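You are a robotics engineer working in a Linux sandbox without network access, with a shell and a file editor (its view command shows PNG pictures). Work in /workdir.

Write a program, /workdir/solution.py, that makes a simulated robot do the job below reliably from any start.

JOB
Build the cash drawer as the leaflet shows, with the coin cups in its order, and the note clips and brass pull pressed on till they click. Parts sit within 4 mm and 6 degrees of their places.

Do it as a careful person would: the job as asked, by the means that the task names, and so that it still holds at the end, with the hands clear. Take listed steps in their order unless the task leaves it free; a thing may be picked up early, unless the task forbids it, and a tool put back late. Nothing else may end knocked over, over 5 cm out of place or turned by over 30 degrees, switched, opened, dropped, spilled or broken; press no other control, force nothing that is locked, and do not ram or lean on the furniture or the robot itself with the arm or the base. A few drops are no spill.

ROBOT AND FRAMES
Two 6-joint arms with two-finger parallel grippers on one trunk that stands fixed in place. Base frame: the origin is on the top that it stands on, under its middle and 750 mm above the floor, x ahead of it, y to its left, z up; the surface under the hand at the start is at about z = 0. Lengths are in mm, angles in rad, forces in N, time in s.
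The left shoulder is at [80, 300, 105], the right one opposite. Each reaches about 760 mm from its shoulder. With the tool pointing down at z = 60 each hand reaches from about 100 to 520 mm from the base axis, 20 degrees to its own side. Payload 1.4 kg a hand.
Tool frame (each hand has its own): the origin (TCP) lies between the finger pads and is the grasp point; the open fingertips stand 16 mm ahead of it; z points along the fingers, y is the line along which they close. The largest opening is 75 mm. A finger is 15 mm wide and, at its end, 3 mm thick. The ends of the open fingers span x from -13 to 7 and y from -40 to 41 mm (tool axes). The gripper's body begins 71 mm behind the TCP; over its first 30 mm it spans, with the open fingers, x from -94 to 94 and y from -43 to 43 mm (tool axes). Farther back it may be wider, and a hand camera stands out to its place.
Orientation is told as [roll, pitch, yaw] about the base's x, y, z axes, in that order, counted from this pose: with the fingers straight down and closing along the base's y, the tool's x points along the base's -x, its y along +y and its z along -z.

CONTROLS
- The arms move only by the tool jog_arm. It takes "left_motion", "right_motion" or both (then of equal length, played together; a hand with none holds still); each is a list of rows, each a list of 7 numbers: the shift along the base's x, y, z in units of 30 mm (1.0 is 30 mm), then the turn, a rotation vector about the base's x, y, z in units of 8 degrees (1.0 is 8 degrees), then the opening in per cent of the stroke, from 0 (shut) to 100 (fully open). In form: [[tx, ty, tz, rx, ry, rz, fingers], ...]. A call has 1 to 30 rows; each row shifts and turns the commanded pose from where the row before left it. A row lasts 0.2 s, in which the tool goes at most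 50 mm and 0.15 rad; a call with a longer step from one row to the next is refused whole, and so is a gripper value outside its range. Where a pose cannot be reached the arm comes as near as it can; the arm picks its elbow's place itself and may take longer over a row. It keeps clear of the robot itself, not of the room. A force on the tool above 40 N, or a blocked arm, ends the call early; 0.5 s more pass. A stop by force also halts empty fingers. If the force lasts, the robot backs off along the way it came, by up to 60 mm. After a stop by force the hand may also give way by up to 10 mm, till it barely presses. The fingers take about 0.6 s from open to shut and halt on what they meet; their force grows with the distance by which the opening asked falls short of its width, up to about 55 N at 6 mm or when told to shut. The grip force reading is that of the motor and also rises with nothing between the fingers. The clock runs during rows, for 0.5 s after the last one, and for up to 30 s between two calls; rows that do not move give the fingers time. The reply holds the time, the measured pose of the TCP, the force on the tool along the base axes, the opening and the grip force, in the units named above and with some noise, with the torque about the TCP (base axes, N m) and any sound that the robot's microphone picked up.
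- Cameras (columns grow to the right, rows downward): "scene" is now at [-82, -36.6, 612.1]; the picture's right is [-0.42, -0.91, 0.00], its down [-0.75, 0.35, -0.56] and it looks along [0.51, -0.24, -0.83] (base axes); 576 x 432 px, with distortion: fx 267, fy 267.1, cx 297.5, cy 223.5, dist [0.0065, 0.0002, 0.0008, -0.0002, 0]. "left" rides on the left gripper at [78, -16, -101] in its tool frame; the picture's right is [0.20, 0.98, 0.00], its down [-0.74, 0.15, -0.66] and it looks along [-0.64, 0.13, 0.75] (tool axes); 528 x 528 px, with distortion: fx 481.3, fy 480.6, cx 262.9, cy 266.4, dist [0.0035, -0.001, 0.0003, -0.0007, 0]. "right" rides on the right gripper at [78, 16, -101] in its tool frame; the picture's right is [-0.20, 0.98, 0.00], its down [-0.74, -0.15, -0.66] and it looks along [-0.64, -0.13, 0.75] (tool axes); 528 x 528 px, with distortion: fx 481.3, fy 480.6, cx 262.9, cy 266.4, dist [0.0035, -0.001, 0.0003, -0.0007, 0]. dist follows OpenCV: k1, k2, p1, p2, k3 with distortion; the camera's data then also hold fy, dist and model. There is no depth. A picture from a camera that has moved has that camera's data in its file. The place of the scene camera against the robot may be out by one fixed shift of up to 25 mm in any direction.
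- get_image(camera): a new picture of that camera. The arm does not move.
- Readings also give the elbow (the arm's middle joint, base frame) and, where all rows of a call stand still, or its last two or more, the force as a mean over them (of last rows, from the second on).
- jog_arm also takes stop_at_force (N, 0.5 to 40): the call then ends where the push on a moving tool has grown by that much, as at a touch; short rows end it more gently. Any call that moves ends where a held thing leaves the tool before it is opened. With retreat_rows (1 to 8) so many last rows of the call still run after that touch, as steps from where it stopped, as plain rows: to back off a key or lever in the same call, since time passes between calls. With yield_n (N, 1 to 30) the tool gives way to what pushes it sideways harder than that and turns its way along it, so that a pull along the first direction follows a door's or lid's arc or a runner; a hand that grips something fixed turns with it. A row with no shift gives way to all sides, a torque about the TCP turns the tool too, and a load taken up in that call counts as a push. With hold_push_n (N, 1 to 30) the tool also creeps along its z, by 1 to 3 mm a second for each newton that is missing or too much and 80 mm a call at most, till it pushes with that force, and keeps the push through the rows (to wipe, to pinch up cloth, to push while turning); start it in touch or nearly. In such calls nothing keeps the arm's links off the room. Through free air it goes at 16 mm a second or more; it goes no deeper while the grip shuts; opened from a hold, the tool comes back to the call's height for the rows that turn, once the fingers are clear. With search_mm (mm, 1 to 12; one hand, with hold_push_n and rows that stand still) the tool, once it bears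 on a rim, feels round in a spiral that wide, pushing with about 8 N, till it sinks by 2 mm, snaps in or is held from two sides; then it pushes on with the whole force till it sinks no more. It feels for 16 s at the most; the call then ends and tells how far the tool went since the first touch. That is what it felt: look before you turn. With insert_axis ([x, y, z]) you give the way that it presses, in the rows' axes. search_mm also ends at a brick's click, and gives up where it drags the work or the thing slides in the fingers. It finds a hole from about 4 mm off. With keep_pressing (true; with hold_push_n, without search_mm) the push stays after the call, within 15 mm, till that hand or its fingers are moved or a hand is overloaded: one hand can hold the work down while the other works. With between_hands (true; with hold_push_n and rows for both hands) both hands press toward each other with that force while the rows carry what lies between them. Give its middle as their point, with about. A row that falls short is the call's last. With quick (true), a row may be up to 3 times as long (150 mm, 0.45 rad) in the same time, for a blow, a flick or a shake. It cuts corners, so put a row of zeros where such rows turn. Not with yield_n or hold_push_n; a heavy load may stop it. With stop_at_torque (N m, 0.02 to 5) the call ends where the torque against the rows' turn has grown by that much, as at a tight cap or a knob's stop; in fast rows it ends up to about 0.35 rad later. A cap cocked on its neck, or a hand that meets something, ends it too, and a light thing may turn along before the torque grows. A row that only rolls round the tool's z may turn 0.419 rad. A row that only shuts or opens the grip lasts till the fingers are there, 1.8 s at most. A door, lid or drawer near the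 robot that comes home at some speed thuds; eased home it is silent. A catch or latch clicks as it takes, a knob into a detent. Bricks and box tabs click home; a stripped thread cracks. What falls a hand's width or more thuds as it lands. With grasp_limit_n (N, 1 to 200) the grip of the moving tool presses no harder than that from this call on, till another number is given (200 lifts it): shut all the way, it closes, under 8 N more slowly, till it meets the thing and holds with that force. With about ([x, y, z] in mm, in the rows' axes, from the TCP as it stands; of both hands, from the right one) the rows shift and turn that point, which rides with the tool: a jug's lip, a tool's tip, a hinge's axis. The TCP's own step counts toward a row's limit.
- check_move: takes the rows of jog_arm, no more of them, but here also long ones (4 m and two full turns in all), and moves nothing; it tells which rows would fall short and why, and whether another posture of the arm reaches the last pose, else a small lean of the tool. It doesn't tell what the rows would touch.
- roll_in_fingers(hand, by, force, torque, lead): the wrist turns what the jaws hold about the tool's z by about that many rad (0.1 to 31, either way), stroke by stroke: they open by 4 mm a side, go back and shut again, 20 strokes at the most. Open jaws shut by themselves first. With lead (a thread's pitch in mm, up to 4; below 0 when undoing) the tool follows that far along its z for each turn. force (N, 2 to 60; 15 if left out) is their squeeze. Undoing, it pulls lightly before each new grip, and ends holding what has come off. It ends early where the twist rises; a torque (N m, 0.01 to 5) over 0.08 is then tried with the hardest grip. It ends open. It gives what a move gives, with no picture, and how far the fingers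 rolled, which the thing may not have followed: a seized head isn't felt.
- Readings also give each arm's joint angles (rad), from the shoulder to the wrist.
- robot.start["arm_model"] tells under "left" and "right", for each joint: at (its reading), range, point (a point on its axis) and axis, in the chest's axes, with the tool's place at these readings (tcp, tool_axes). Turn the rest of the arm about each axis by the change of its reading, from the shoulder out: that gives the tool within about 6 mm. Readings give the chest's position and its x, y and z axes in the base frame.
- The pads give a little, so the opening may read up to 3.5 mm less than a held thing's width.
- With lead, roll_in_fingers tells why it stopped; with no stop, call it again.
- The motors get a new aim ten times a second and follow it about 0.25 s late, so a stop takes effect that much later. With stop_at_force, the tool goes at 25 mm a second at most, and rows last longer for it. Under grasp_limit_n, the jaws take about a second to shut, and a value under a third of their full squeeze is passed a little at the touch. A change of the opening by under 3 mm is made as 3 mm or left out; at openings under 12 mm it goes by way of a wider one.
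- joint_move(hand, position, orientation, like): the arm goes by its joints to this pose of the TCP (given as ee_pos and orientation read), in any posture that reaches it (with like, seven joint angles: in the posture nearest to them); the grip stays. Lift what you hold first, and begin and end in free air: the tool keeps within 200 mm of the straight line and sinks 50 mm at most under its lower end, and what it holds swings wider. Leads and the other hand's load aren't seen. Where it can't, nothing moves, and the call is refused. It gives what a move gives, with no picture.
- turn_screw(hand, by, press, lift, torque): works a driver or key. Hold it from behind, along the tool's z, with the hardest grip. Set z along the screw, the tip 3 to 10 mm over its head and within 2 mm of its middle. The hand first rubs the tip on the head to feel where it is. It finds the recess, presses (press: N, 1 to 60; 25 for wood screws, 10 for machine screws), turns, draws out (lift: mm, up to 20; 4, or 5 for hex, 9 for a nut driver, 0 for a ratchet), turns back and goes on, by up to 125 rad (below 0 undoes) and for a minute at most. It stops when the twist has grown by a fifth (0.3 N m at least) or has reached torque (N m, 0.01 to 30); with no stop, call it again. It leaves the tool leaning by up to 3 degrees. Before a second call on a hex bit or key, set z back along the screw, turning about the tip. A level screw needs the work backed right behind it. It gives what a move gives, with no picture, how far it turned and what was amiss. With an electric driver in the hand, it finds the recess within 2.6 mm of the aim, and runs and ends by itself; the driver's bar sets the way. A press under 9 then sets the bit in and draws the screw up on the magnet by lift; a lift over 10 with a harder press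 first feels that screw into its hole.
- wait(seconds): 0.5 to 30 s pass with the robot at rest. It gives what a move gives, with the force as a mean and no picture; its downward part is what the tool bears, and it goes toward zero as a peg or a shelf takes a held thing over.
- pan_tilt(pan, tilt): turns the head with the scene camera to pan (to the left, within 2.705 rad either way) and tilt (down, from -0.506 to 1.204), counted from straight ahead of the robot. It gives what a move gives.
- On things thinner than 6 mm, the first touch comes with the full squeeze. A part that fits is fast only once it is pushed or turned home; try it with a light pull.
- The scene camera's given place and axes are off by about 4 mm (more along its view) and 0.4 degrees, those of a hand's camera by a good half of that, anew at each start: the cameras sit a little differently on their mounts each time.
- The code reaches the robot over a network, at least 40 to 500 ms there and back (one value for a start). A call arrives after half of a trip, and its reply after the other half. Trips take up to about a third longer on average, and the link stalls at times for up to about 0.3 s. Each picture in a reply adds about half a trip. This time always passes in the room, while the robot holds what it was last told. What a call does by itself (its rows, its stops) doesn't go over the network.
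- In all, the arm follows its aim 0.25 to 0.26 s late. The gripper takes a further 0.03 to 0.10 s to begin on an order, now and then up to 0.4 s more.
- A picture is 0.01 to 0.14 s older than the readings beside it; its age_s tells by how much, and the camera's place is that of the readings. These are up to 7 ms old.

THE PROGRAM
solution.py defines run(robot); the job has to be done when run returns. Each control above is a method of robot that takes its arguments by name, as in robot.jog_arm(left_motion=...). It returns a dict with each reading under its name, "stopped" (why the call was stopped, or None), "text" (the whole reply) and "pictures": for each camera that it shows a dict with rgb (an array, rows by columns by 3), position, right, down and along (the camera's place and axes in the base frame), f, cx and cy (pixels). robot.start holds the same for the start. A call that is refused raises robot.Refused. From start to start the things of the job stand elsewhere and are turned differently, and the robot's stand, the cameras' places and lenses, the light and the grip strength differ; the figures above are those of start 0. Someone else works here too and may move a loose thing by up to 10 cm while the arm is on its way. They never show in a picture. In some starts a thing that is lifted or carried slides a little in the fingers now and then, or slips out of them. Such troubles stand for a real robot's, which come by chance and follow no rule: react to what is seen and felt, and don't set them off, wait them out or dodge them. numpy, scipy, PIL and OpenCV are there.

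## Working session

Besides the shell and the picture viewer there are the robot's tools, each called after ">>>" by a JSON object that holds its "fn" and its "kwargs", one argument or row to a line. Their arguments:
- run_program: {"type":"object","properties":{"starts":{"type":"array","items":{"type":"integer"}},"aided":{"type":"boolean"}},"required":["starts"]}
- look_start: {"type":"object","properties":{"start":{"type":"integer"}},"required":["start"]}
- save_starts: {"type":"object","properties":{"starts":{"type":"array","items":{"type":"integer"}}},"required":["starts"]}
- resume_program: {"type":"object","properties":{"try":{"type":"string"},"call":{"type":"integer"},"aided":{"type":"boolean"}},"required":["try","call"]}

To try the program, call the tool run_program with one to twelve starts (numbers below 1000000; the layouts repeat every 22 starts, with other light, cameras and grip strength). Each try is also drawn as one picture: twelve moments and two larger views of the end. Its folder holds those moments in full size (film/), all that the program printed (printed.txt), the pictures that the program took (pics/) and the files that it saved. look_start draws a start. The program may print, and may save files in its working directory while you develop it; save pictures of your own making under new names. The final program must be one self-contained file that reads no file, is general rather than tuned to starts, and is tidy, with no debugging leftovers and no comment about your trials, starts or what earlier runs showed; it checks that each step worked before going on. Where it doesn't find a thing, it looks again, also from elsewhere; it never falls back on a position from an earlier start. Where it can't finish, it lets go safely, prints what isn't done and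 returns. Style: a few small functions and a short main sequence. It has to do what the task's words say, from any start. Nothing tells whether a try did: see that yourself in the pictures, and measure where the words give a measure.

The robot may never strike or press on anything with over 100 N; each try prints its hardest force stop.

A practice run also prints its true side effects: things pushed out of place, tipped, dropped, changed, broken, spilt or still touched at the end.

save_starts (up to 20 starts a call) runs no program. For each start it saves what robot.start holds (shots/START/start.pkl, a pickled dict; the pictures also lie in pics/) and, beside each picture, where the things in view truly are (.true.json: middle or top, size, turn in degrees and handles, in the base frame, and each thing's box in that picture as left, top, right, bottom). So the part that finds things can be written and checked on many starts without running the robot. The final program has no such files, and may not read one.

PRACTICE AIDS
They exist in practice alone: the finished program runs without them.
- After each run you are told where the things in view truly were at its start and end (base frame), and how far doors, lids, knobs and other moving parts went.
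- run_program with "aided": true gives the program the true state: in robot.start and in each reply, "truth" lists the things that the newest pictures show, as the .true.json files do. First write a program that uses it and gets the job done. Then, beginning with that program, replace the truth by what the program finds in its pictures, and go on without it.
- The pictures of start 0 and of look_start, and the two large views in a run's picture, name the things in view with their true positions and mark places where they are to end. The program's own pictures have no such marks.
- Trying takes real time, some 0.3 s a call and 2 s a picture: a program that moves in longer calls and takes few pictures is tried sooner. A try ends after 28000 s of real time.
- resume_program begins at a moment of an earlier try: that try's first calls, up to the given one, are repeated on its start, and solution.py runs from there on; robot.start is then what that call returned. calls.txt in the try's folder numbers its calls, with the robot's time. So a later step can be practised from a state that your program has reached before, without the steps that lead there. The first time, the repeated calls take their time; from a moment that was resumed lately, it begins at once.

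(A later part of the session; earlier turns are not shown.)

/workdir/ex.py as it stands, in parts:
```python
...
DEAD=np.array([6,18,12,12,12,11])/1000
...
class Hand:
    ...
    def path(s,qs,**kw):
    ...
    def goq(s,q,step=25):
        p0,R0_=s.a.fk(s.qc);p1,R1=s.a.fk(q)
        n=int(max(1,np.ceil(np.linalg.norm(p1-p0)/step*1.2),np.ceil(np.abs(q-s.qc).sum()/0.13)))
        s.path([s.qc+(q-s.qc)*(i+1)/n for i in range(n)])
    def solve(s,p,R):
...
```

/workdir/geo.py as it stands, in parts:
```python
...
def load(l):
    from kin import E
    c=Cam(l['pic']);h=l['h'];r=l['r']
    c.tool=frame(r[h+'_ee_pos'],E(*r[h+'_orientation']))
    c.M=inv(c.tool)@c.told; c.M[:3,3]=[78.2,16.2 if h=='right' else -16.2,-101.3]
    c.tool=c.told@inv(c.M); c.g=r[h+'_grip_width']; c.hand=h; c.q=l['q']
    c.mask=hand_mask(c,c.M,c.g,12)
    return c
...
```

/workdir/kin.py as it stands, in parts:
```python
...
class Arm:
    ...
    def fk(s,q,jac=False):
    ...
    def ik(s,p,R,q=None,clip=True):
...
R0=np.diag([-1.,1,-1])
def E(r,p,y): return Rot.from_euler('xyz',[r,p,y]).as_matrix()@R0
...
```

```bash
cd /workdir; cat ba.py mont.py t7.py; ls runs runs/* tmp; python -c "
import pickle,json
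d=pickle.load(open('shots/0/start.pkl','rb'))
print(d.keys())
print(json.dumps(d['arm_model'],indent=0).replace('\n',' '))
print(d['text'])
"; cat shots/0/pics/000_scene.true.json | tr -d ' \n' | head -c 4000
```

```text
import pickle,time,sys
from geo import *
from kin import Arm
from mont import mont
np.set_printoptions(precision=2,suppress=True,linewidth=170)
def bundle(sets,G,names,free,sched=((8,3),(5,1.5),(4,1.2),(3,.8),(3,.8)),gs=3,verbose=True):
    """sets: list of dict(cams, makers, poses). free: sigma vector per body"""
    for reach,sig in sched:
        n=len(names);rows=[]
        for S in sets:
            S['bo']=n;n+=6*len(S['poses']);S['co']=n;n+=6*len(S['cams'])
        pri=np.zeros(n);pri[:len(names)]=1/gs**2
        for S in sets:
            sh=[m(G) for m in S['makers']]
            dv=[np.array([m({**G,k:G[k]+.001}).verts-s.verts for k in names])/.001 for m,s in zip(S['makers'],sh)]
            for b,f in enumerate(S['free']): pri[S['bo']+6*b:S['bo']+6*b+6]=1/np.maximum(f,1e-6)**2
            for ci,c in enumerate(S['cams']):
                pri[S['co']+6*ci:S['co']+6*ci+6]=[.05]*3+[3000]*3
                B=[(s,inv(c.T)@T) for s,T in zip(sh,S['poses'])];o=outline(c,B,range(len(B)));c.o=o
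                x,h=peaks(*profiles(c,o,reach));g=pixel_jac(c,o['Pc'],o['n']);J=np.zeros((len(g),n))
                J[:,S['co']+6*ci:S['co']+6*ci+6]=twist_jac(g,o['Pc'])
                for b in range(len(B)):
                    m=o['body']==b
                    if not m.any():continue
                    gb=g[m]@B[b][1][:3,:3];J[m,S['bo']+6*b:S['bo']+6*b+6]=twist_jac(gb,o['P'][m])
                    e=sh[b].ends[o['e'][m]];t=o['t'][m][:,None]
                    J[m,:len(names)]=np.einsum('knj,nj->nk',dv[b][:,e[:,0]]*(1-t)+dv[b][:,e[:,1]]*t,gb)
                rows.append((J,x,h,o['w']))
        J,x,h,w0=[np.concatenate(a) for a in zip(*rows)];d=np.zeros(n)
        for it in range(6):
            y,w=soft(x,h,J@d,sig*(1.5-it/10));w=w*w0
            H=J.T@(J*w[:,None])/sig**2+np.diag(pri);d=np.linalg.solve(H,J.T@(w*y)/sig**2)
        sd=np.sqrt(np.diag(np.linalg.inv(H)))
        for i,k in enumerate(names):G[k]+=d[i]
        for S in sets:
            S['poses']=[T@twist(d[S['bo']+6*b:][:6]) for b,T in enumerate(S['poses'])]
            for ci,c in enumerate(S['cams']):c.T=c.T@inv(twist(d[S['co']+6*ci:][:6]))
        if verbose:print('rms %.2f inl %.2f'%(np.sqrt((w*(y-J@d)**2).sum()/w.sum()),w.sum()/w0.sum()))
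    print(', '.join('%s=%.2f(%.2f)'%(k,G[k],s) for k,s in zip(names,sd)))
def arm_fit(a,cams,wts):
    from scipy.optimize import least_squares
    def T(x,c): p,R=a.fk(c.q+x[3:9]);return frame(p+x[:3],R)@c.M@twist(x[9:15])
    def res(x): return np.concatenate([w*untwist(inv(T(x,c))@c.T)*[1,1,1,300,300,300] for c,w in zip(cams,wts)]+[x/np.array([20]*3+[.05]*6+[2.3]*3+[.004]*3)])
    x=least_squares(res,np.zeros(15),loss='soft_l1',f_scale=1.5).x
    return x,lambda c:T(x,c)
if __name__=='__main__':
    sets=[];bf=[1,1,.01,.003,.02,.003]
    for cams,run,W in zip(pickle.load(open('tmp/cams.pkl','rb')),('005_start3','006_start1'),(world(339,-15),world(339,-215,fr=frame([141,-439,35],rot('z',np.radians(185)))))):
        a=Arm(pickle.load(open(f'runs/{run}/log.pkl','rb'))[1]['arm_model']['right'])
        for rep in range(2):
            x,T=arm_fit(a,cams,[min(1,c.ok[0]*4) for c in cams]);print(x[:3],np.degrees(x[3:9]),x[9:12],np.degrees(x[12:]))
            for c in cams:
                c.T=T(c);c.mask=hand_mask(c,c.M,c.g,12);s,_=search_cam(c,W,(1.5,1.5,1.5,.006,.006,.006));fit_cam(c,W);c._maps={}
        sets.append(dict(cams=cams,arm=a,makers=[case,back,rail,divider,divider,front,rack],poses=[T for s,T in W],free=[[0]*6,bf,bf,[1,1,.01,.02,.003,.003],[1,1,.01,.02,.003,.003],[1,1,.01,.003,.02,.02],[1,1,0,0,0,0]]))
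    names=[k for k in G if k not in('tx','tH','W')]
    bundle(sets,G,names,None)
    for S in sets:
        print([untwist(T).round(2)[[0,1,2,5]] for T in S['poses']])
        x,T=arm_fit(S['arm'],S['cams'],[1]*99);print(x[:3],np.degrees(x[3:9]),x[9:12],np.degrees(x[12:]))
        for i,c in enumerate(S['cams']):
            d=inv(T(c))@c.T;d=untwist(c.M@d@inv(c.M));print(i,len(c.o['w']),d[:3],np.degrees(d[3:]))
    pickle.dump((G,[{k:v for k,v in S.items() if k!='makers'} for S in sets]),open('tmp/ba.pkl','wb'))
import sys,pickle,cv2,numpy as np
def mont(ims,out,cols=4,labels=None,scale=1):
    ims=[cv2.resize(i,None,fx=scale,fy=scale,interpolation=cv2.INTER_CUBIC if scale>1 else cv2.INTER_AREA) if scale!=1 else i for i in ims]
    h=max(i.shape[0] for i in ims);w=max(i.shape[1] for i in ims)
    rows=(len(ims)+cols-1)//cols
    W=np.zeros((rows*h,min(cols,len(ims))*w,3),np.uint8)
    for k,i in enumerate(ims):
        i=np.ascontiguousarray(i)
        if labels: cv2.putText(i,str(labels[k]),(5,22),0,0.7,(255,255,0),2)
        W[(k//cols)*h:(k//cols)*h+i.shape[0],(k%cols)*w:(k%cols)*w+i.shape[1]]=i
    cv2.imwrite(out,W[:,:,::-1])
if __name__=='__main__':
    log,_=pickle.load(open(sys.argv[1],'rb'))
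    ids=eval(sys.argv[2]); ids=[i for i in ids if i<len(log)]
    mont([log[i]['pic']['rgb'][::-1,::-1] for i in ids],'tmp/a.png',cols=int(sys.argv[3]) if len(sys.argv)>3 else 4,labels=ids,scale=float(sys.argv[4]) if len(sys.argv)>4 else 1)
    print(len(log))
import pickle,numpy as np
from kin import *
from geo import *
np.set_printoptions(precision=3,suppress=True,linewidth=170)
for run,h in (('005_start3','right'),('005_start3','left'),('006_start1','right')):
    log,st=pickle.load(open(f'runs/{run}/log.pkl','rb'));a=Arm(st['arm_model'][h]);E_=[];Tq=[]
    for l in log:
        if l['h']!=h:continue
        r=l['r'];q,_=a.ik(np.array(r[h+'_ee_pos']),E(*r[h+'_orientation']),l['q'],clip=False);J=a.fk(q,True)[2]
        Tq.append(J.T@np.r_[np.array(r[h+'_wrist_force'])/1000,r[h+'_moment']]);E_.append(l['qc']-q)
    E_=np.array(E_);Tq=np.array(Tq)
    print(run,h,'sd err',E_.std(0)*1000,'sd tau',Tq.std(0))
    for j in range(6):
        p=np.polyfit(E_[:,j],Tq[:,j],1);print(j,p,np.corrcoef(E_[:,j],Tq[:,j])[0,1].round(2),end=' | ')
    print()
import cv2
from mont import mont
ims=[]
for s in range(20):
    d=pickle.load(open(f'shots/{s}/start.pkl','rb'));c=Cam(d['pictures']['scene'])
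    import json
    t=json.load(open(f'shots/{s}/pics/000_scene.true.json'))['things'][0]['centre'];cx,cy=t[0]-7,t[1]+345
    y,z=np.meshgrid(np.linspace(60,-400,300),np.linspace(330,-20,230))
    uv=c.project(np.stack([cx+200+z*.3,cy+y,z],-1).reshape(-1,3)).reshape(230,300,2).astype(np.float32)
    ims.append(cv2.remap(c.rgb,uv,None,cv2.INTER_CUBIC))
mont(ims,'tmp/a.png',cols=5,labels=range(20),scale=1.2)
runs:
002_start1
003_start3
004_start3
005_start3
006_start1

runs/002_start1:
pics

runs/003_start3:
calls.txt
film
film.png
pics
printed.txt
solution.py

runs/004_start3:
calls.txt
film
film.png
pics
printed.txt
solution.py

runs/005_start3:
calls.txt
film
film.png
log.pkl
pics
printed.txt
solution.py

runs/006_start1:
calls.txt
film
film.png
log.pkl
pics
printed.txt
solution.py

tmp:
T5.pkl
a.png
b.png
ba.pkl
ba2.pkl
ba3.pkl
c.png
cams.pkl
m0.png
m1.png
dict_keys(['stopped', 'text', 'time_s', 'left_ee_pos', 'left_orientation', 'left_wrist_force', 'left_moment', 'left_grip_width', 'left_finger_force', 'left_joint angles', 'left_elbow', 'right_ee_pos', 'right_orientation', 'right_wrist_force', 'right_moment', 'right_grip_width', 'right_finger_force', 'right_joint angles', 'right_elbow', 'chest position', 'chest axes', 'head pan, tilt', 'pictures', 'arm_model'])
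{ "left": { "at": [ 0.00873, 0.43633, 0.0, 1.36136, 1.35699, 1.56137, 0.01292 ], "range": [ [ -2.58309, 3.01942 ], [ -1.53589, 2.05949 ], [ 0.0, 0.0 ], [ 0.03491, 3.05433 ], [ -1.53589, 1.53589 ], [ 0.03491, 3.10669 ], [ -2.05949, 2.05949 ] ], "point": [ [ 60.0, 300.0, -40.9 ], [ 80.0, 299.8, 0.0 ], [ 80.0, 299.8, 0.0 ], [ 191.5, 298.8, 239.3 ], [ 443.8, 296.6, 242.7 ], [ 482.3, 296.3, 168.2 ], [ 442.3, 296.3, 133.4 ] ], "axis": [ [ 0.0, 0.0, -1.0 ], [ 0.0087, 1.0, 0.0 ], [ 0.0, 0.0, 0.0 ], [ 0.0087, 1.0, 0.0 ], [ 0.0087, 1.0, 0.0 ], [ 0.9999, -0.0087, -0.013 ], [ 0.013, 0.0092, 0.9999 ] ], "slides": [ false, false, false, false, false, false, false ], "tcp": [ 396.6, 294.9, 3.0 ], "tool_axes": [ [ -0.9999, -0.0042, 0.0131 ], [ -0.0043, 0.9999, -0.0092 ], [ -0.013, -0.0092, -0.9999 ] ] }, "right": { "at": [ 0.0075, 0.45483, 0.0, 1.28352, 1.42593, 1.55806, 0.01309 ], "range": [ [ -2.58309, 3.01942 ], [ -1.53589, 2.05949 ], [ 0.0, 0.0 ], [ 0.03491, 3.05433 ], [ -1.53589, 1.53589 ], [ 0.03491, 3.10669 ], [ -2.05949, 2.05949 ] ], "point": [ [ 60.0, -300.0, -40.9 ], [ 80.0, -299.8, 0.0 ], [ 80.0, -299.8, 0.0 ], [ 196.0, -298.9, 237.2 ], [ 447.6, -297.0, 255.5 ], [ 485.4, -296.8, 180.6 ], [ 445.1, -296.6, 146.2 ] ], "axis": [ [ 0.0, 0.0, 1.0 ], [ -0.0076, 1.0, 0.0 ], [ 0.0, 0.0, 0.0 ], [ -0.0076, 1.0, 0.0 ], [ -0.0076, 1.0, 0.0 ], [ -0.9997, -0.0076, 0.0228 ], [ -0.0229, 0.0125, -0.9997 ] ], "slides": [ false, false, false, false, false, false, false ], "tcp": [ 398.1, -294.8, 16.3 ], "tool_axes": [ [ -0.9997, 0.0055, 0.023 ], [ 0.0058, 0.9999, 0.0124 ], [ -0.0229, 0.0125, -0.9997 ] ] } }
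time_s: 0.0
left_ee_pos: [396.6, 295.0, 108.1]
left_orientation: [-0.009, 0.012, 0.004]
left_wrist_force: [0.7, -0.6, 0.0]
left_moment: [0.0, -0.01, 0.0]
left_grip_width: 74.9
left_finger_force: 0.0
left_joint angles: [0.009, 0.436, 0.0, 1.361, 1.356, 1.562, 0.012]
left_elbow: [191.9, 299.1, 344.0]
right_ee_pos: [398.2, -294.8, 121.2]
right_orientation: [0.012, 0.023, -0.005]
right_wrist_force: [-0.4, -0.2, 0.2]
right_moment: [-0.05, -0.01, 0.01]
right_grip_width: 74.9
right_finger_force: 0.0
right_joint angles: [0.007, 0.456, 0.0, 1.283, 1.426, 1.559, 0.012]
right_elbow: [196.0, -299.0, 341.9]
chest position: [0.1, -0.0, 105.0]
chest axes: [[1.0, 0.0, 0.0], [0.0, 1.0, 0.0], [0.0, 0.0, 1.0]]
head pan, tilt: [-0.438, 0.972]
{"time_s":0.0,"things":[{"name":"notchedcrossrail","centre":[346.0,-560.0,23.0],"size":[278.0,6.0,34.0],"yaw":-90.0,"tilt":0,"foot_top_z":[6.0,40.0],"box":[351,146,429,181]},{"name":"drawerdivider","centre":[270.0,-560.0,29.0],"size":[193.0,6.0,46.0],"yaw":-90.0,"tilt":0,"foot_top_z":[6.0,52.0],"box":[388,162,436,190]},{"name":"drawerdivider","centre":[308.0,-560.0,29.0],"size":[193.0,6.0,46.0],"yaw":-90.0,"tilt":0,"foot_top_z":[6.0,52.0],"box":[388,154,428,179]},{"name":"groovedbackboard","centre":[388.0,-560.0,32.0],"size":[278.0,12.0,52.0],"yaw":-90.0,"tilt":0,"foot_top_z":[6.0,58.0],"box":[343,133,423,173]},{"name":"oakdrawerfront","centre":[440.0,-560.0,41.0],"size":[316.0,18.0,70.0],"yaw":-90.0,"tilt":0,"foot_top_z":[6.0,76.0],"box":[330,117,420,165]},{"name":"coincup","centre":[95.0,53.0,27.0],"size":[42.0,56.0,54.0],"yaw":-154.0,"tilt":0,"foot_top_z":[0.0,54.0],"box":[202,310,236,347]},{"name":"coincup","centre":[310.0,141.0,27.0],"size":[42.0,56.0,54.0],"yaw":-92.0,"tilt":0,"foot_top_z":[0.0,54.0],"box":[146,243,173,276]},{"name":"coincup","centre":[320.0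,43.0,27.0],"size":[42.0,56.0,54.0],"yaw":139.0,"tilt":0,"foot_top_z":[0.0,54.0],"box":[185,231,214,254]},{"name":"coincup","centre":[194.0,-11.0,27.0],"size":[42.0,56.0,54.0],"yaw":-81.0,"tilt":0,"foot_top_z":[0.0,54.0],"box":[221,258,249,292]},{"name":"coincup","centre":[121.0,-109.0,27.0],"size":[42.0,56.0,54.0],"yaw":-78.0,"tilt":0,"foot_top_z":[0.0,54.0],"box":[273,268,300,303]},{"name":"coincup","centre":[190.0,93.0,27.0],"size":[42.0,56.0,54.0],"yaw":108.0,"tilt":0,"foot_top_z":[0.0,54.0],"box":[175,281,207,313]},{"name":"noteclip","centre":[426.0,150.0,34.0],"size":[26.0,92.0,68.0],"yaw":-90.0,"tilt":0,"foot_top_z":[0.0,68.0],"box":[133,200,160,244]},{"name":"noteclip","centre":[426.0,100.0,34.0],"size":[26.0,92.0,68.0],"yaw":-90.0,"tilt":0,"foot_top_z":[0.0,68.0],"box":[154,195,179,238]},{"name":"noteclip","centre":[426.0,50.0,34.0],"size":[26.0,92.0,68.0],"yaw":-90.0,"tilt":0,"foot_top_z":[0.0,68.0],"box":[173,188,198,230]},{"name":"brassedgepull","centre":[455.0,-21.0,9.0],"size":[50.0,36.0,18.0],"yaw":37.0,"tilt":0,"foot_top_z":[0.0,19.0],"box":[200,193,223,205]},{"name":"yellowplug","centre":[331.0,280.0,7.0],"size":[14.0,13.0,46.0],"yaw":-90.0,"tilt":90,"foot_top_z":[0.0,13.0],"box":[95,270,104,287]}]}
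```

View /workdir/start0/pics/000_scene.png

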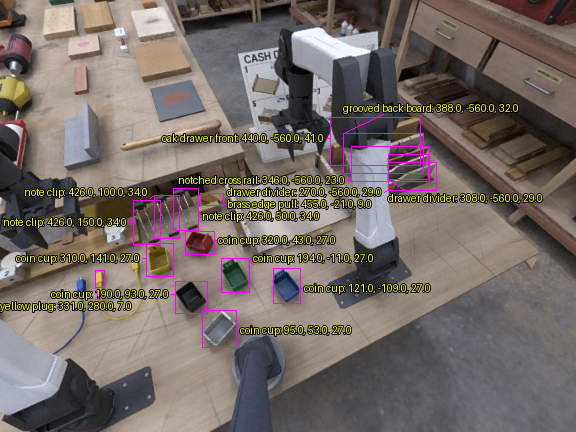

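```bash
cd /workdir; python mont.py runs/005_start3/log.pkl "range(0,16)" 4 0.8; cp tmp/a.png tmp/m0.png; python mont.py runs/005_start3/log.pkl "range(16,32)" 4 0.8; cp tmp/a.png tmp/m1.png; python mont.py runs/006_start1/log.pkl "range(0,16)" 4 0.8
```

```text
32
32
34
```

View /workdir/tmp/m0.png

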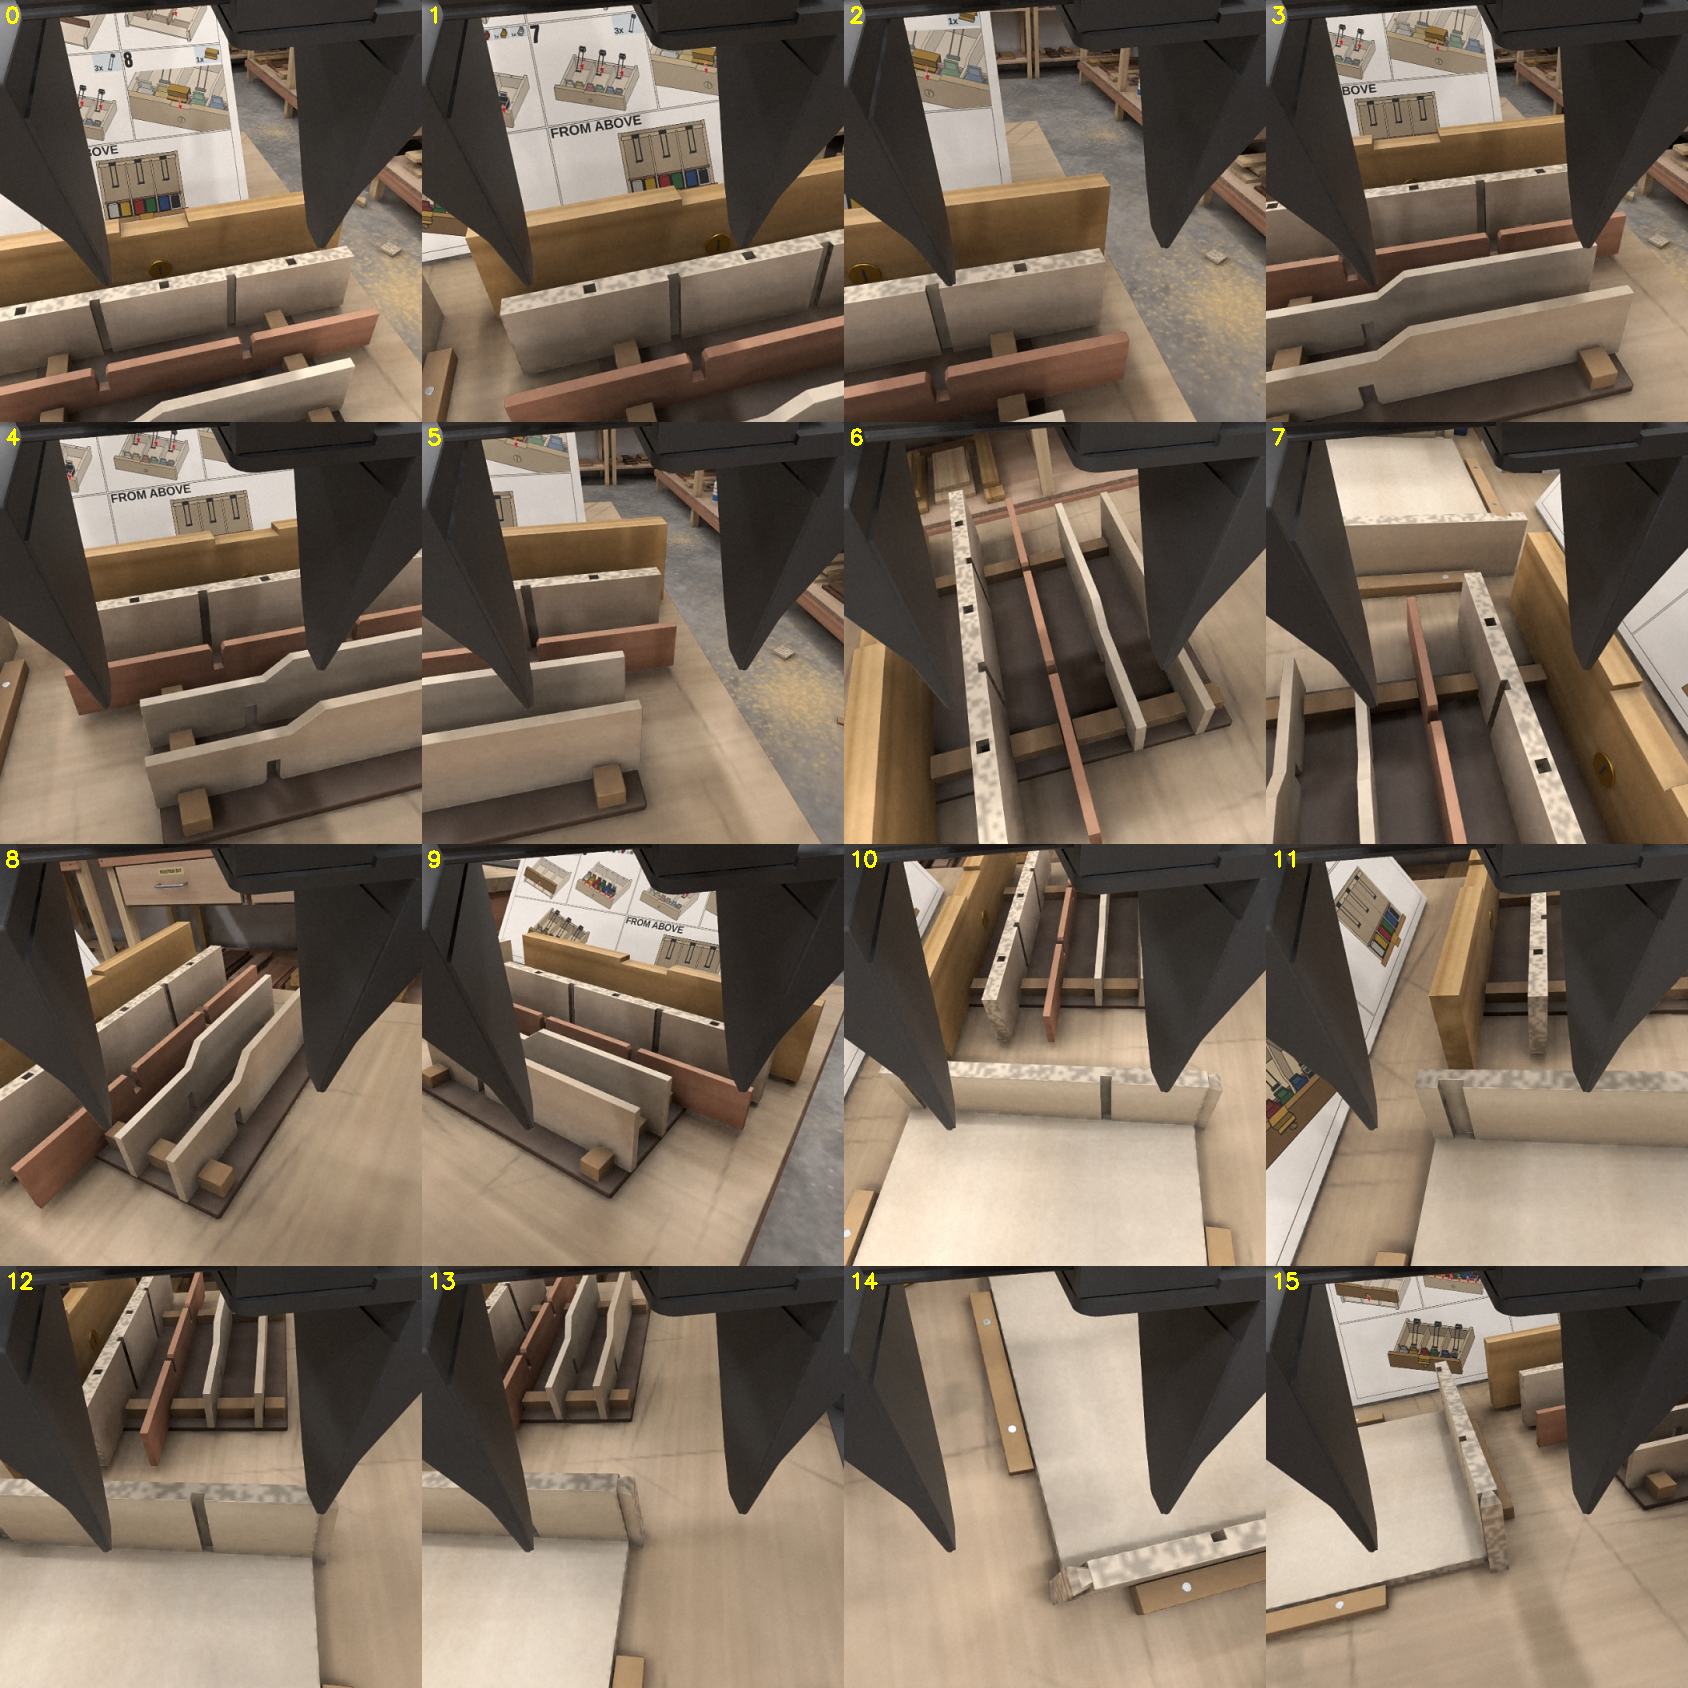

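View /workdir/tmp/m1.png

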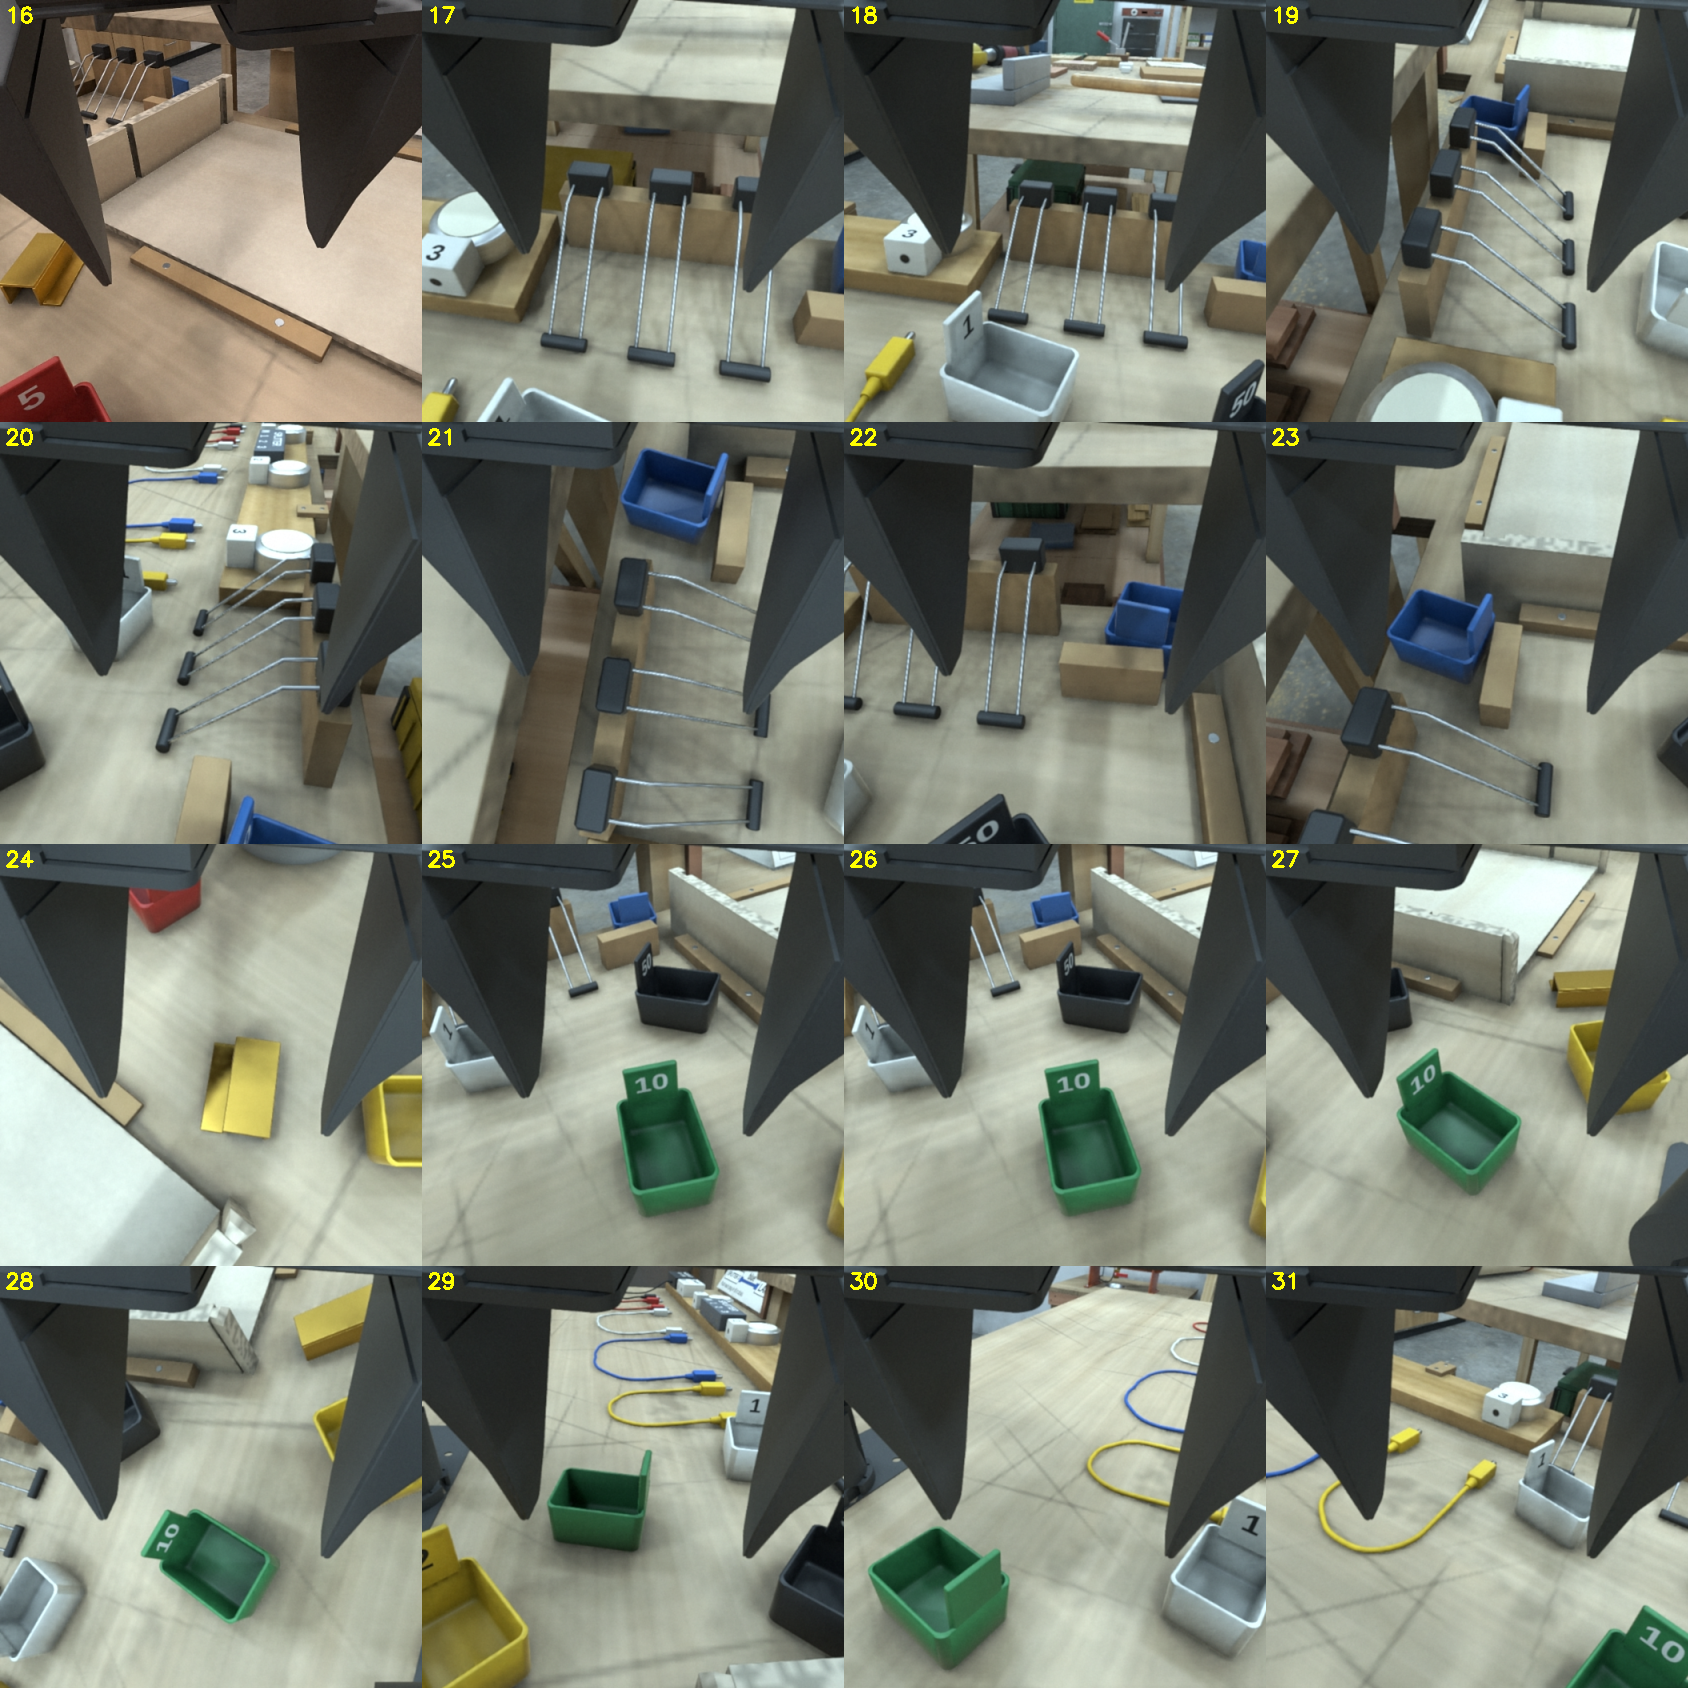

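View /workdir/tmp/a.png

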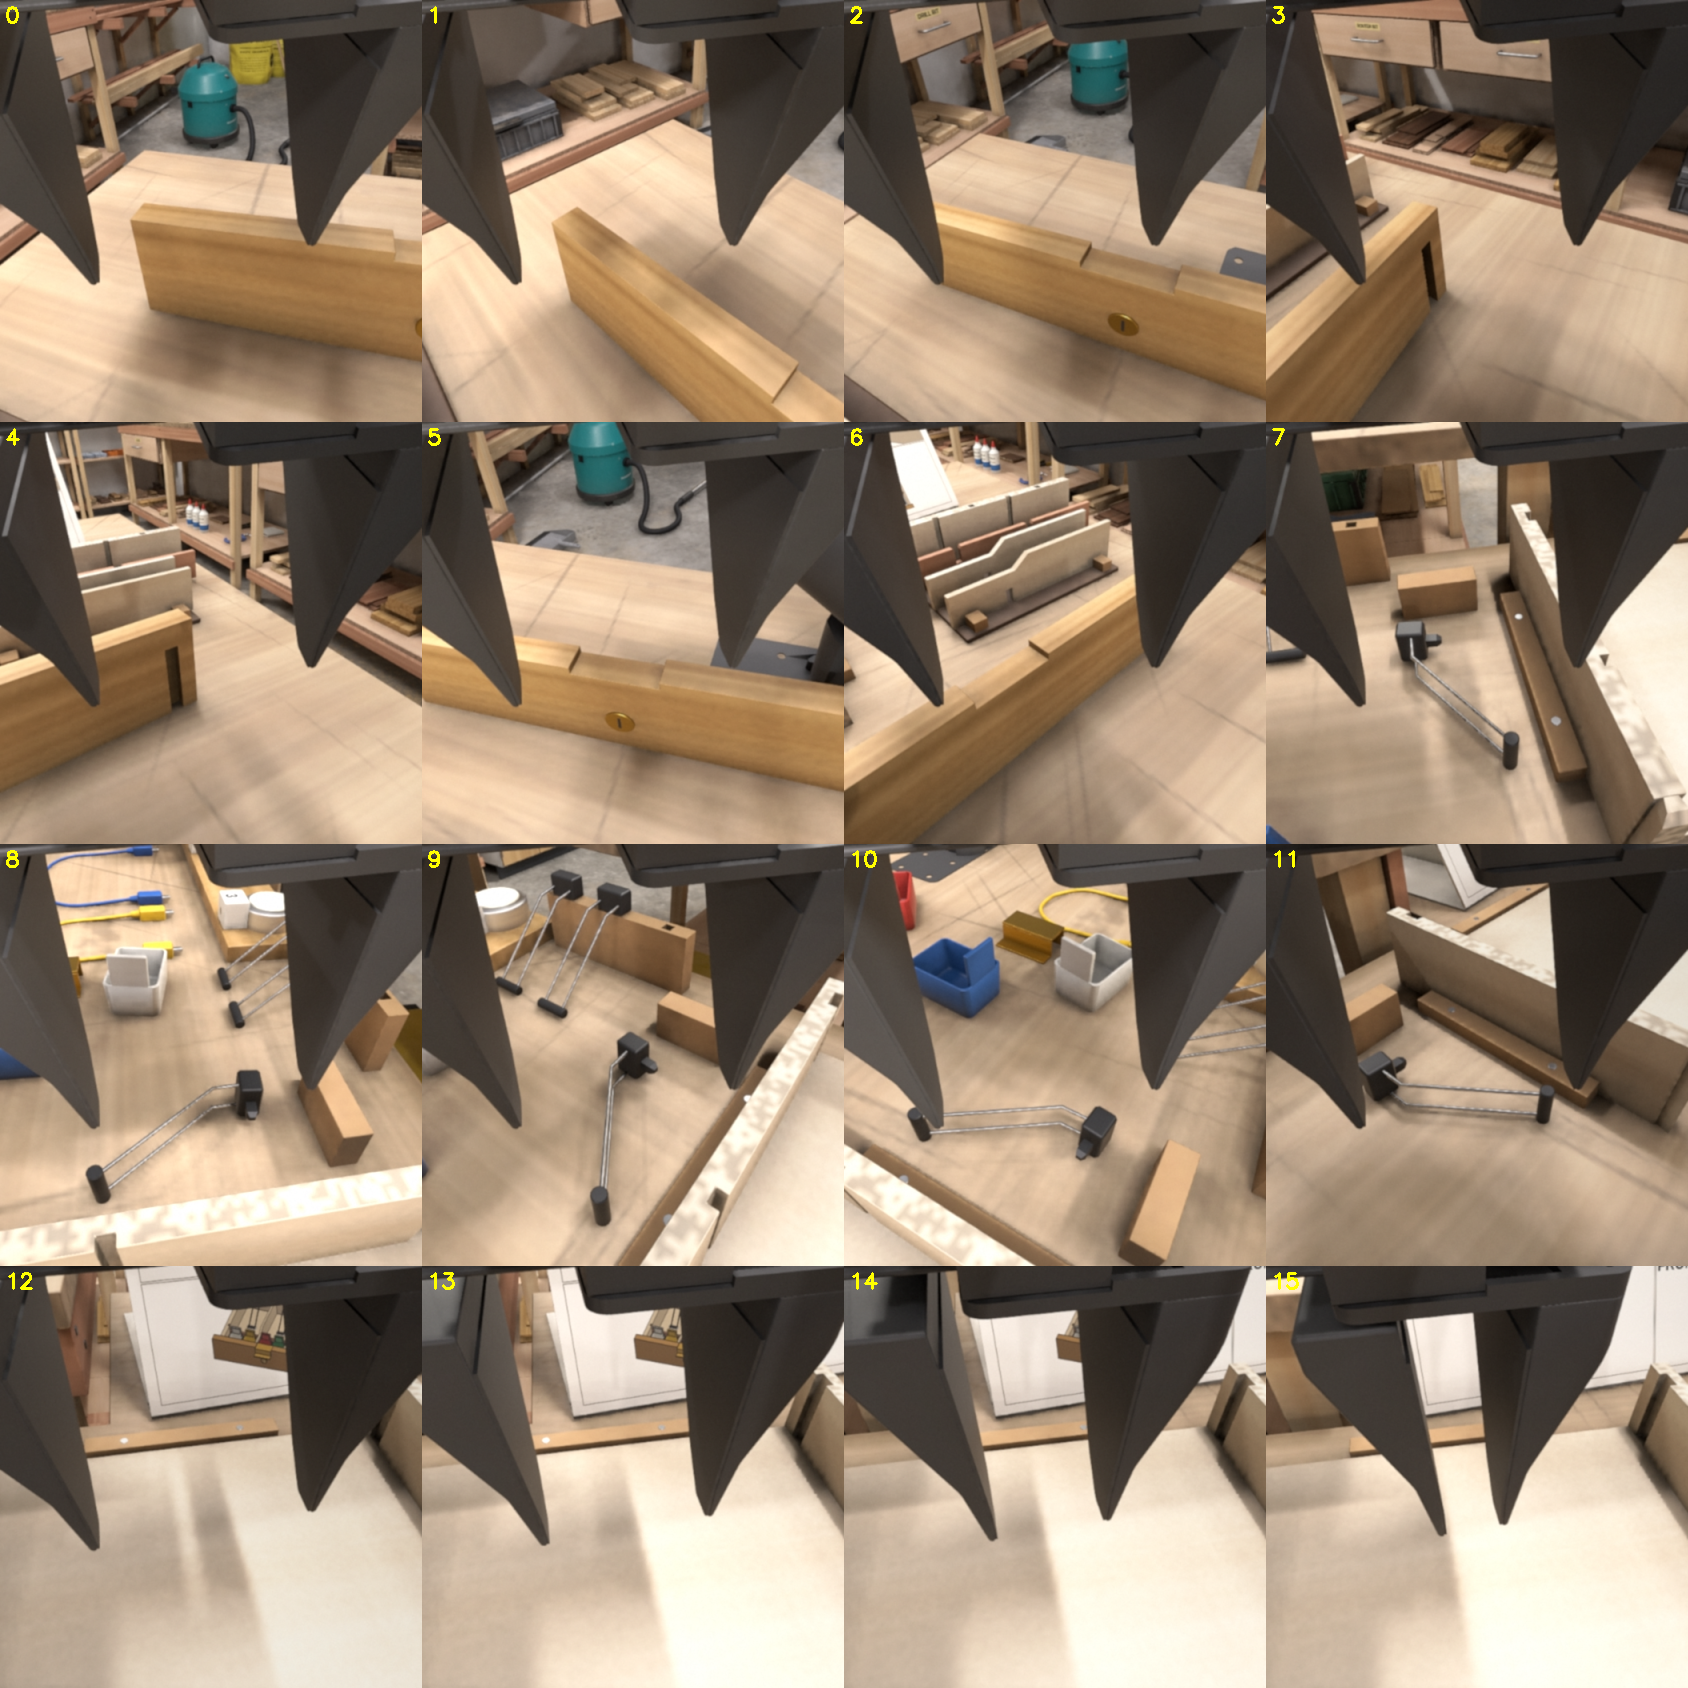

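```bash
cd /workdir; cat > solution.py <<'EOF'
import sys; sys.path.insert(0,'/workdir')
from ex import *
def run(robot):
    H=Hand(robot,'right'); log=[]
    def rec(tag,r=None):
        r=r or H.r
        log.append((tag,H.qc.copy(),{k:v for k,v in r.items() if k not in('pictures','truth')}))
    r=robot.start
    H.qc=H.a.ik(np.array(r['right_ee_pos']),E(*r['right_orientation']),H.q())[0]
    rec('start'); H.path([H.qc]*4); rec('still')
    q0=H.solve([300,-260,120],E(0,-0.2,1.2))[0]
    H.goq(q0); H.path([q0]*4); rec('arrive')
    p,R=H.a.fk(q0)
    from scipy.spatial.transform import Rotation as Rot
    o=Rot.from_matrix(R@R0).as_euler('xyz')
    H.r=robot.joint_move(hand='right',position=list(p),orientation=list(o)); H.path([q0]*4); rec('jm')
    # slow staircase on all joints at once, up and down
    steps=list(np.arange(0,2.6,.2))+list(np.arange(2.4,-2.6,-.2))+list(np.arange(-2.4,0.1,.2))
    for s in steps:
        H.path([q0+s*DEAD]*4); rec('stair')
    # ramps of different speed
    for n in (1,2,4,8):
        for sg in (1,-1):
            a=H.qc.copy(); b=q0+sg*(DEAD+0.02)
            H.path([a+(b-a)*(i+1)/n for i in range(n)]); rec('ramp%d'%n)
            H.path([b]*3); rec('ramp%d+'%n)
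    # press on the table
    H.g=0
    q1=H.solve([200,-420,50],E(0,-0.1,0))[0]; H.goq(H.solve([200,-420,120],E(0,-0.1,0))[0]); H.goq(q1); H.path([q1]*4); rec('above')
    for z in range(45,-25,-5):
        q=H.solve([200,-420,z],E(0,-0.1,0))[0]; H.path([q]*4); rec('down%d'%z)
        if H.r['stopped'] or H.r['right_wrist_force'][2]>28: break
    H.goq(q1); H.path([q1]*4); rec('above')
    H.r=robot.jog_arm(right_motion=[[0,0,-.3,0,0,0,0]]*8,stop_at_force=5); rec('touch'); print(H.r['text'])
    H.path([H.qc]*4); rec('touch+')
    H.r=robot.jog_arm(right_motion=[[0,0,0,0,0,0,0]]*15,hold_push_n=20); rec('push'); print(H.r['text'])
    H.path([H.qc]*4); rec('push+')
    H.r=robot.jog_arm(right_motion=[[0,0,.5,0,0,0,0]]*4+[[0]*7]*3); rec('up')
    pickle.dump((log,robot.start),open('log.pkl','wb'))
EOF
```

```text
(no output)
```

>>> {"fn": "run_program", "kwargs": {
  "starts": [3,0]
}}

```text
start 3: the program crashed; ended at 80 s after 59 calls; force stops 0; side effects: none; picture: runs/007_start3/film.png
truly, at the start (base frame, mm): notched cross rail middle [346.0, -360.0, 23.0], turned -90.0 degrees; drawer divider middle [270.0, -360.0, 29.0], turned -90.0 degrees; drawer divider middle [308.0, -360.0, 29.0], turned -90.0 degrees; grooved back board middle [388.0, -360.0, 32.0], turned -90.0 degrees; oak drawer front middle [440.0, -360.0, 41.0], turned -90.0 degrees; coin cup middle [323.0, 330.0, 27.0], turned -13.0 degrees; coin cup middle [138.0, 175.0, 27.0], turned 38.0 degrees; coin cup middle [110.0, -30.0, 27.0], turned -17.0 degrees; coin cup middle [201.0, 259.0, 27.0], turned -103.0 degrees; coin cup middle [455.0, 172.0, 27.0], turned 77.0 degrees; coin cup middle [295.0, 215.0, 27.0], turned -43.0 degrees; note clip middle [426.0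, 350.0, 34.0], turned -90.0 degrees; note clip middle [426.0, 300.0, 34.0], turned -90.0 degrees; note clip middle [426.0, 250.0, 34.0], turned -90.0 degrees; brass edge pull middle [180.0, 91.0, 9.0], turned 29.0 degrees; yellow plug middle [331.0, 400.0, 7.0], turned -90.0 degrees
truly, at the end (base frame, mm): notched cross rail middle [346.0, -360.0, 23.0], turned -90.0 degrees; drawer divider middle [270.0, -360.0, 29.0], turned -90.0 degrees; drawer divider middle [308.0, -360.0, 29.0], turned -90.0 degrees; grooved back board middle [388.0, -360.0, 32.0], turned -90.0 degrees; oak drawer front middle [440.0, -360.0, 41.0], turned -90.0 degrees; coin cup middle [323.0, 330.0, 27.0], turned -13.0 degrees; coin cup middle [138.0, 175.0, 27.0], turned 38.0 degrees; coin cup middle [110.0, -30.0, 27.0], turned -17.0 degrees; coin cup middle [201.0, 259.0, 27.0], turned -103.0 degrees; coin cup middle [455.0, 172.0, 27.0], turned 77.0 degrees; coin cup middle [295.0, 215.0, 27.0], turned -43.0 degrees; note clip middle [426.0, 350.0, 34.0], turned -90.0 degrees; note clip middle [426.0, 300.0, 34.0], turned -90.0 degrees; note clip middle [426.0, 250.0, 34.0], turned -90.0 degrees; brass edge pull middle [180.0, 91.0, 9.0], turned 29.0 degrees; yellow plug middle [331.0, 400.0, 7.0], turned -90.0 degrees
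Traceback (most recent call last):
  File "solution.py", line 25, in run
    H.path([a+(b-a)*(i+1)/n for i in range(n)]); rec('ramp%d'%n)
    ~~~~~~^^^^^^^^^^^^^^^^^^^^^^^^^^^^^^^^^^^^^
  File "/workdir/ex.py", line 18, in path
    s.r=s.robot.jog_arm(**{s.h+'_motion':rows[i:i+30]},**kw)
        ~~~~~~~~~~~~~~~^^^^^^^^^^^^^^^^^^^^^^^^^^^^^^^^^^^^^
Refused: row 1 steps farther than a row can; nothing moved

start 0: the program crashed; ended at 110 s after 59 calls; force stops 0; side effects: none; picture: runs/007_start0/film.png
truly, at the start (base frame, mm): notched cross rail middle [346.0, -560.0, 23.0], turned -90.0 degrees; drawer divider middle [270.0, -560.0, 29.0], turned -90.0 degrees; drawer divider middle [308.0, -560.0, 29.0], turned -90.0 degrees; grooved back board middle [388.0, -560.0, 32.0], turned -90.0 degrees; oak drawer front middle [440.0, -560.0, 41.0], turned -90.0 degrees; coin cup middle [95.0, 53.0, 27.0], turned -154.0 degrees; coin cup middle [310.0, 141.0, 27.0], turned -92.0 degrees; coin cup middle [320.0, 43.0, 27.0], turned 139.0 degrees; coin cup middle [194.0, -11.0, 27.0], turned -81.0 degrees; coin cup middle [121.0, -109.0, 27.0], turned -78.0 degrees; coin cup middle [190.0, 93.0, 27.0], turned 108.0 degrees; note clip middle [426.0, 150.0, 34.0], turned -90.0 degrees; note clip middle [426.0, 100.0, 34.0], turned -90.0 degrees; note clip middle [426.0, 50.0, 34.0], turned -90.0 degrees; brass edge pull middle [455.0, -21.0, 9.0], turned 37.0 degrees; yellow plug middle [331.0, 280.0, 7.0], turned -90.0 degrees
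truly, at the end (base frame, mm): notched cross rail middle [346.0, -560.0, 23.0], turned -90.0 degrees; drawer divider middle [270.0, -560.0, 29.0], turned -90.0 degrees; drawer divider middle [308.0, -560.0, 29.0], turned -90.0 degrees; grooved back board middle [388.0, -560.0, 32.0], turned -90.0 degrees; oak drawer front middle [440.0, -560.0, 41.0], turned -90.0 degrees; coin cup middle [95.0, 53.0, 27.0], turned -154.0 degrees; coin cup middle [310.0, 141.0, 27.0], turned -92.0 degrees; coin cup middle [320.0, 43.0, 27.0], turned 139.0 degrees; coin cup middle [194.0, -11.0, 27.0], turned -81.0 degrees; coin cup middle [121.0, -109.0, 27.0], turned -78.0 degrees; coin cup middle [190.0, 93.0, 27.0], turned 108.0 degrees; note clip middle [426.0, 150.0, 34.0], turned -90.0 degrees; note clip middle [426.0, 100.0, 34.0], turned -90.0 degrees; note clip middle [426.0, 50.0, 34.0], turned -90.0 degrees; brass edge pull middle [455.0, -21.0, 9.0], turned 37.0 degrees; cash drawer case middle [339.0, -215.0, 30.0], turned -90.0 degrees
Traceback (most recent call last):
  File "solution.py", line 25, in run
    H.path([a+(b-a)*(i+1)/n for i in range(n)]); rec('ramp%d'%n)
    ~~~~~~^^^^^^^^^^^^^^^^^^^^^^^^^^^^^^^^^^^^^
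  File "/workdir/ex.py", line 18, in path
    s.r=s.robot.jog_arm(**{s.h+'_motion':rows[i:i+30]},**kw)
        ~~~~~~~~~~~~~~~^^^^^^^^^^^^^^^^^^^^^^^^^^^^^^^^^^^^^
Refused: row 1 steps farther than a row can; nothing moved
```

```bash
cd /workdir; sed -i 's/for n in (1,2,4,8):/for n in (2,4,8,16):/; s/DEAD+0.02/DEAD+0.015/' solution.py
```

```text
(no output)
```

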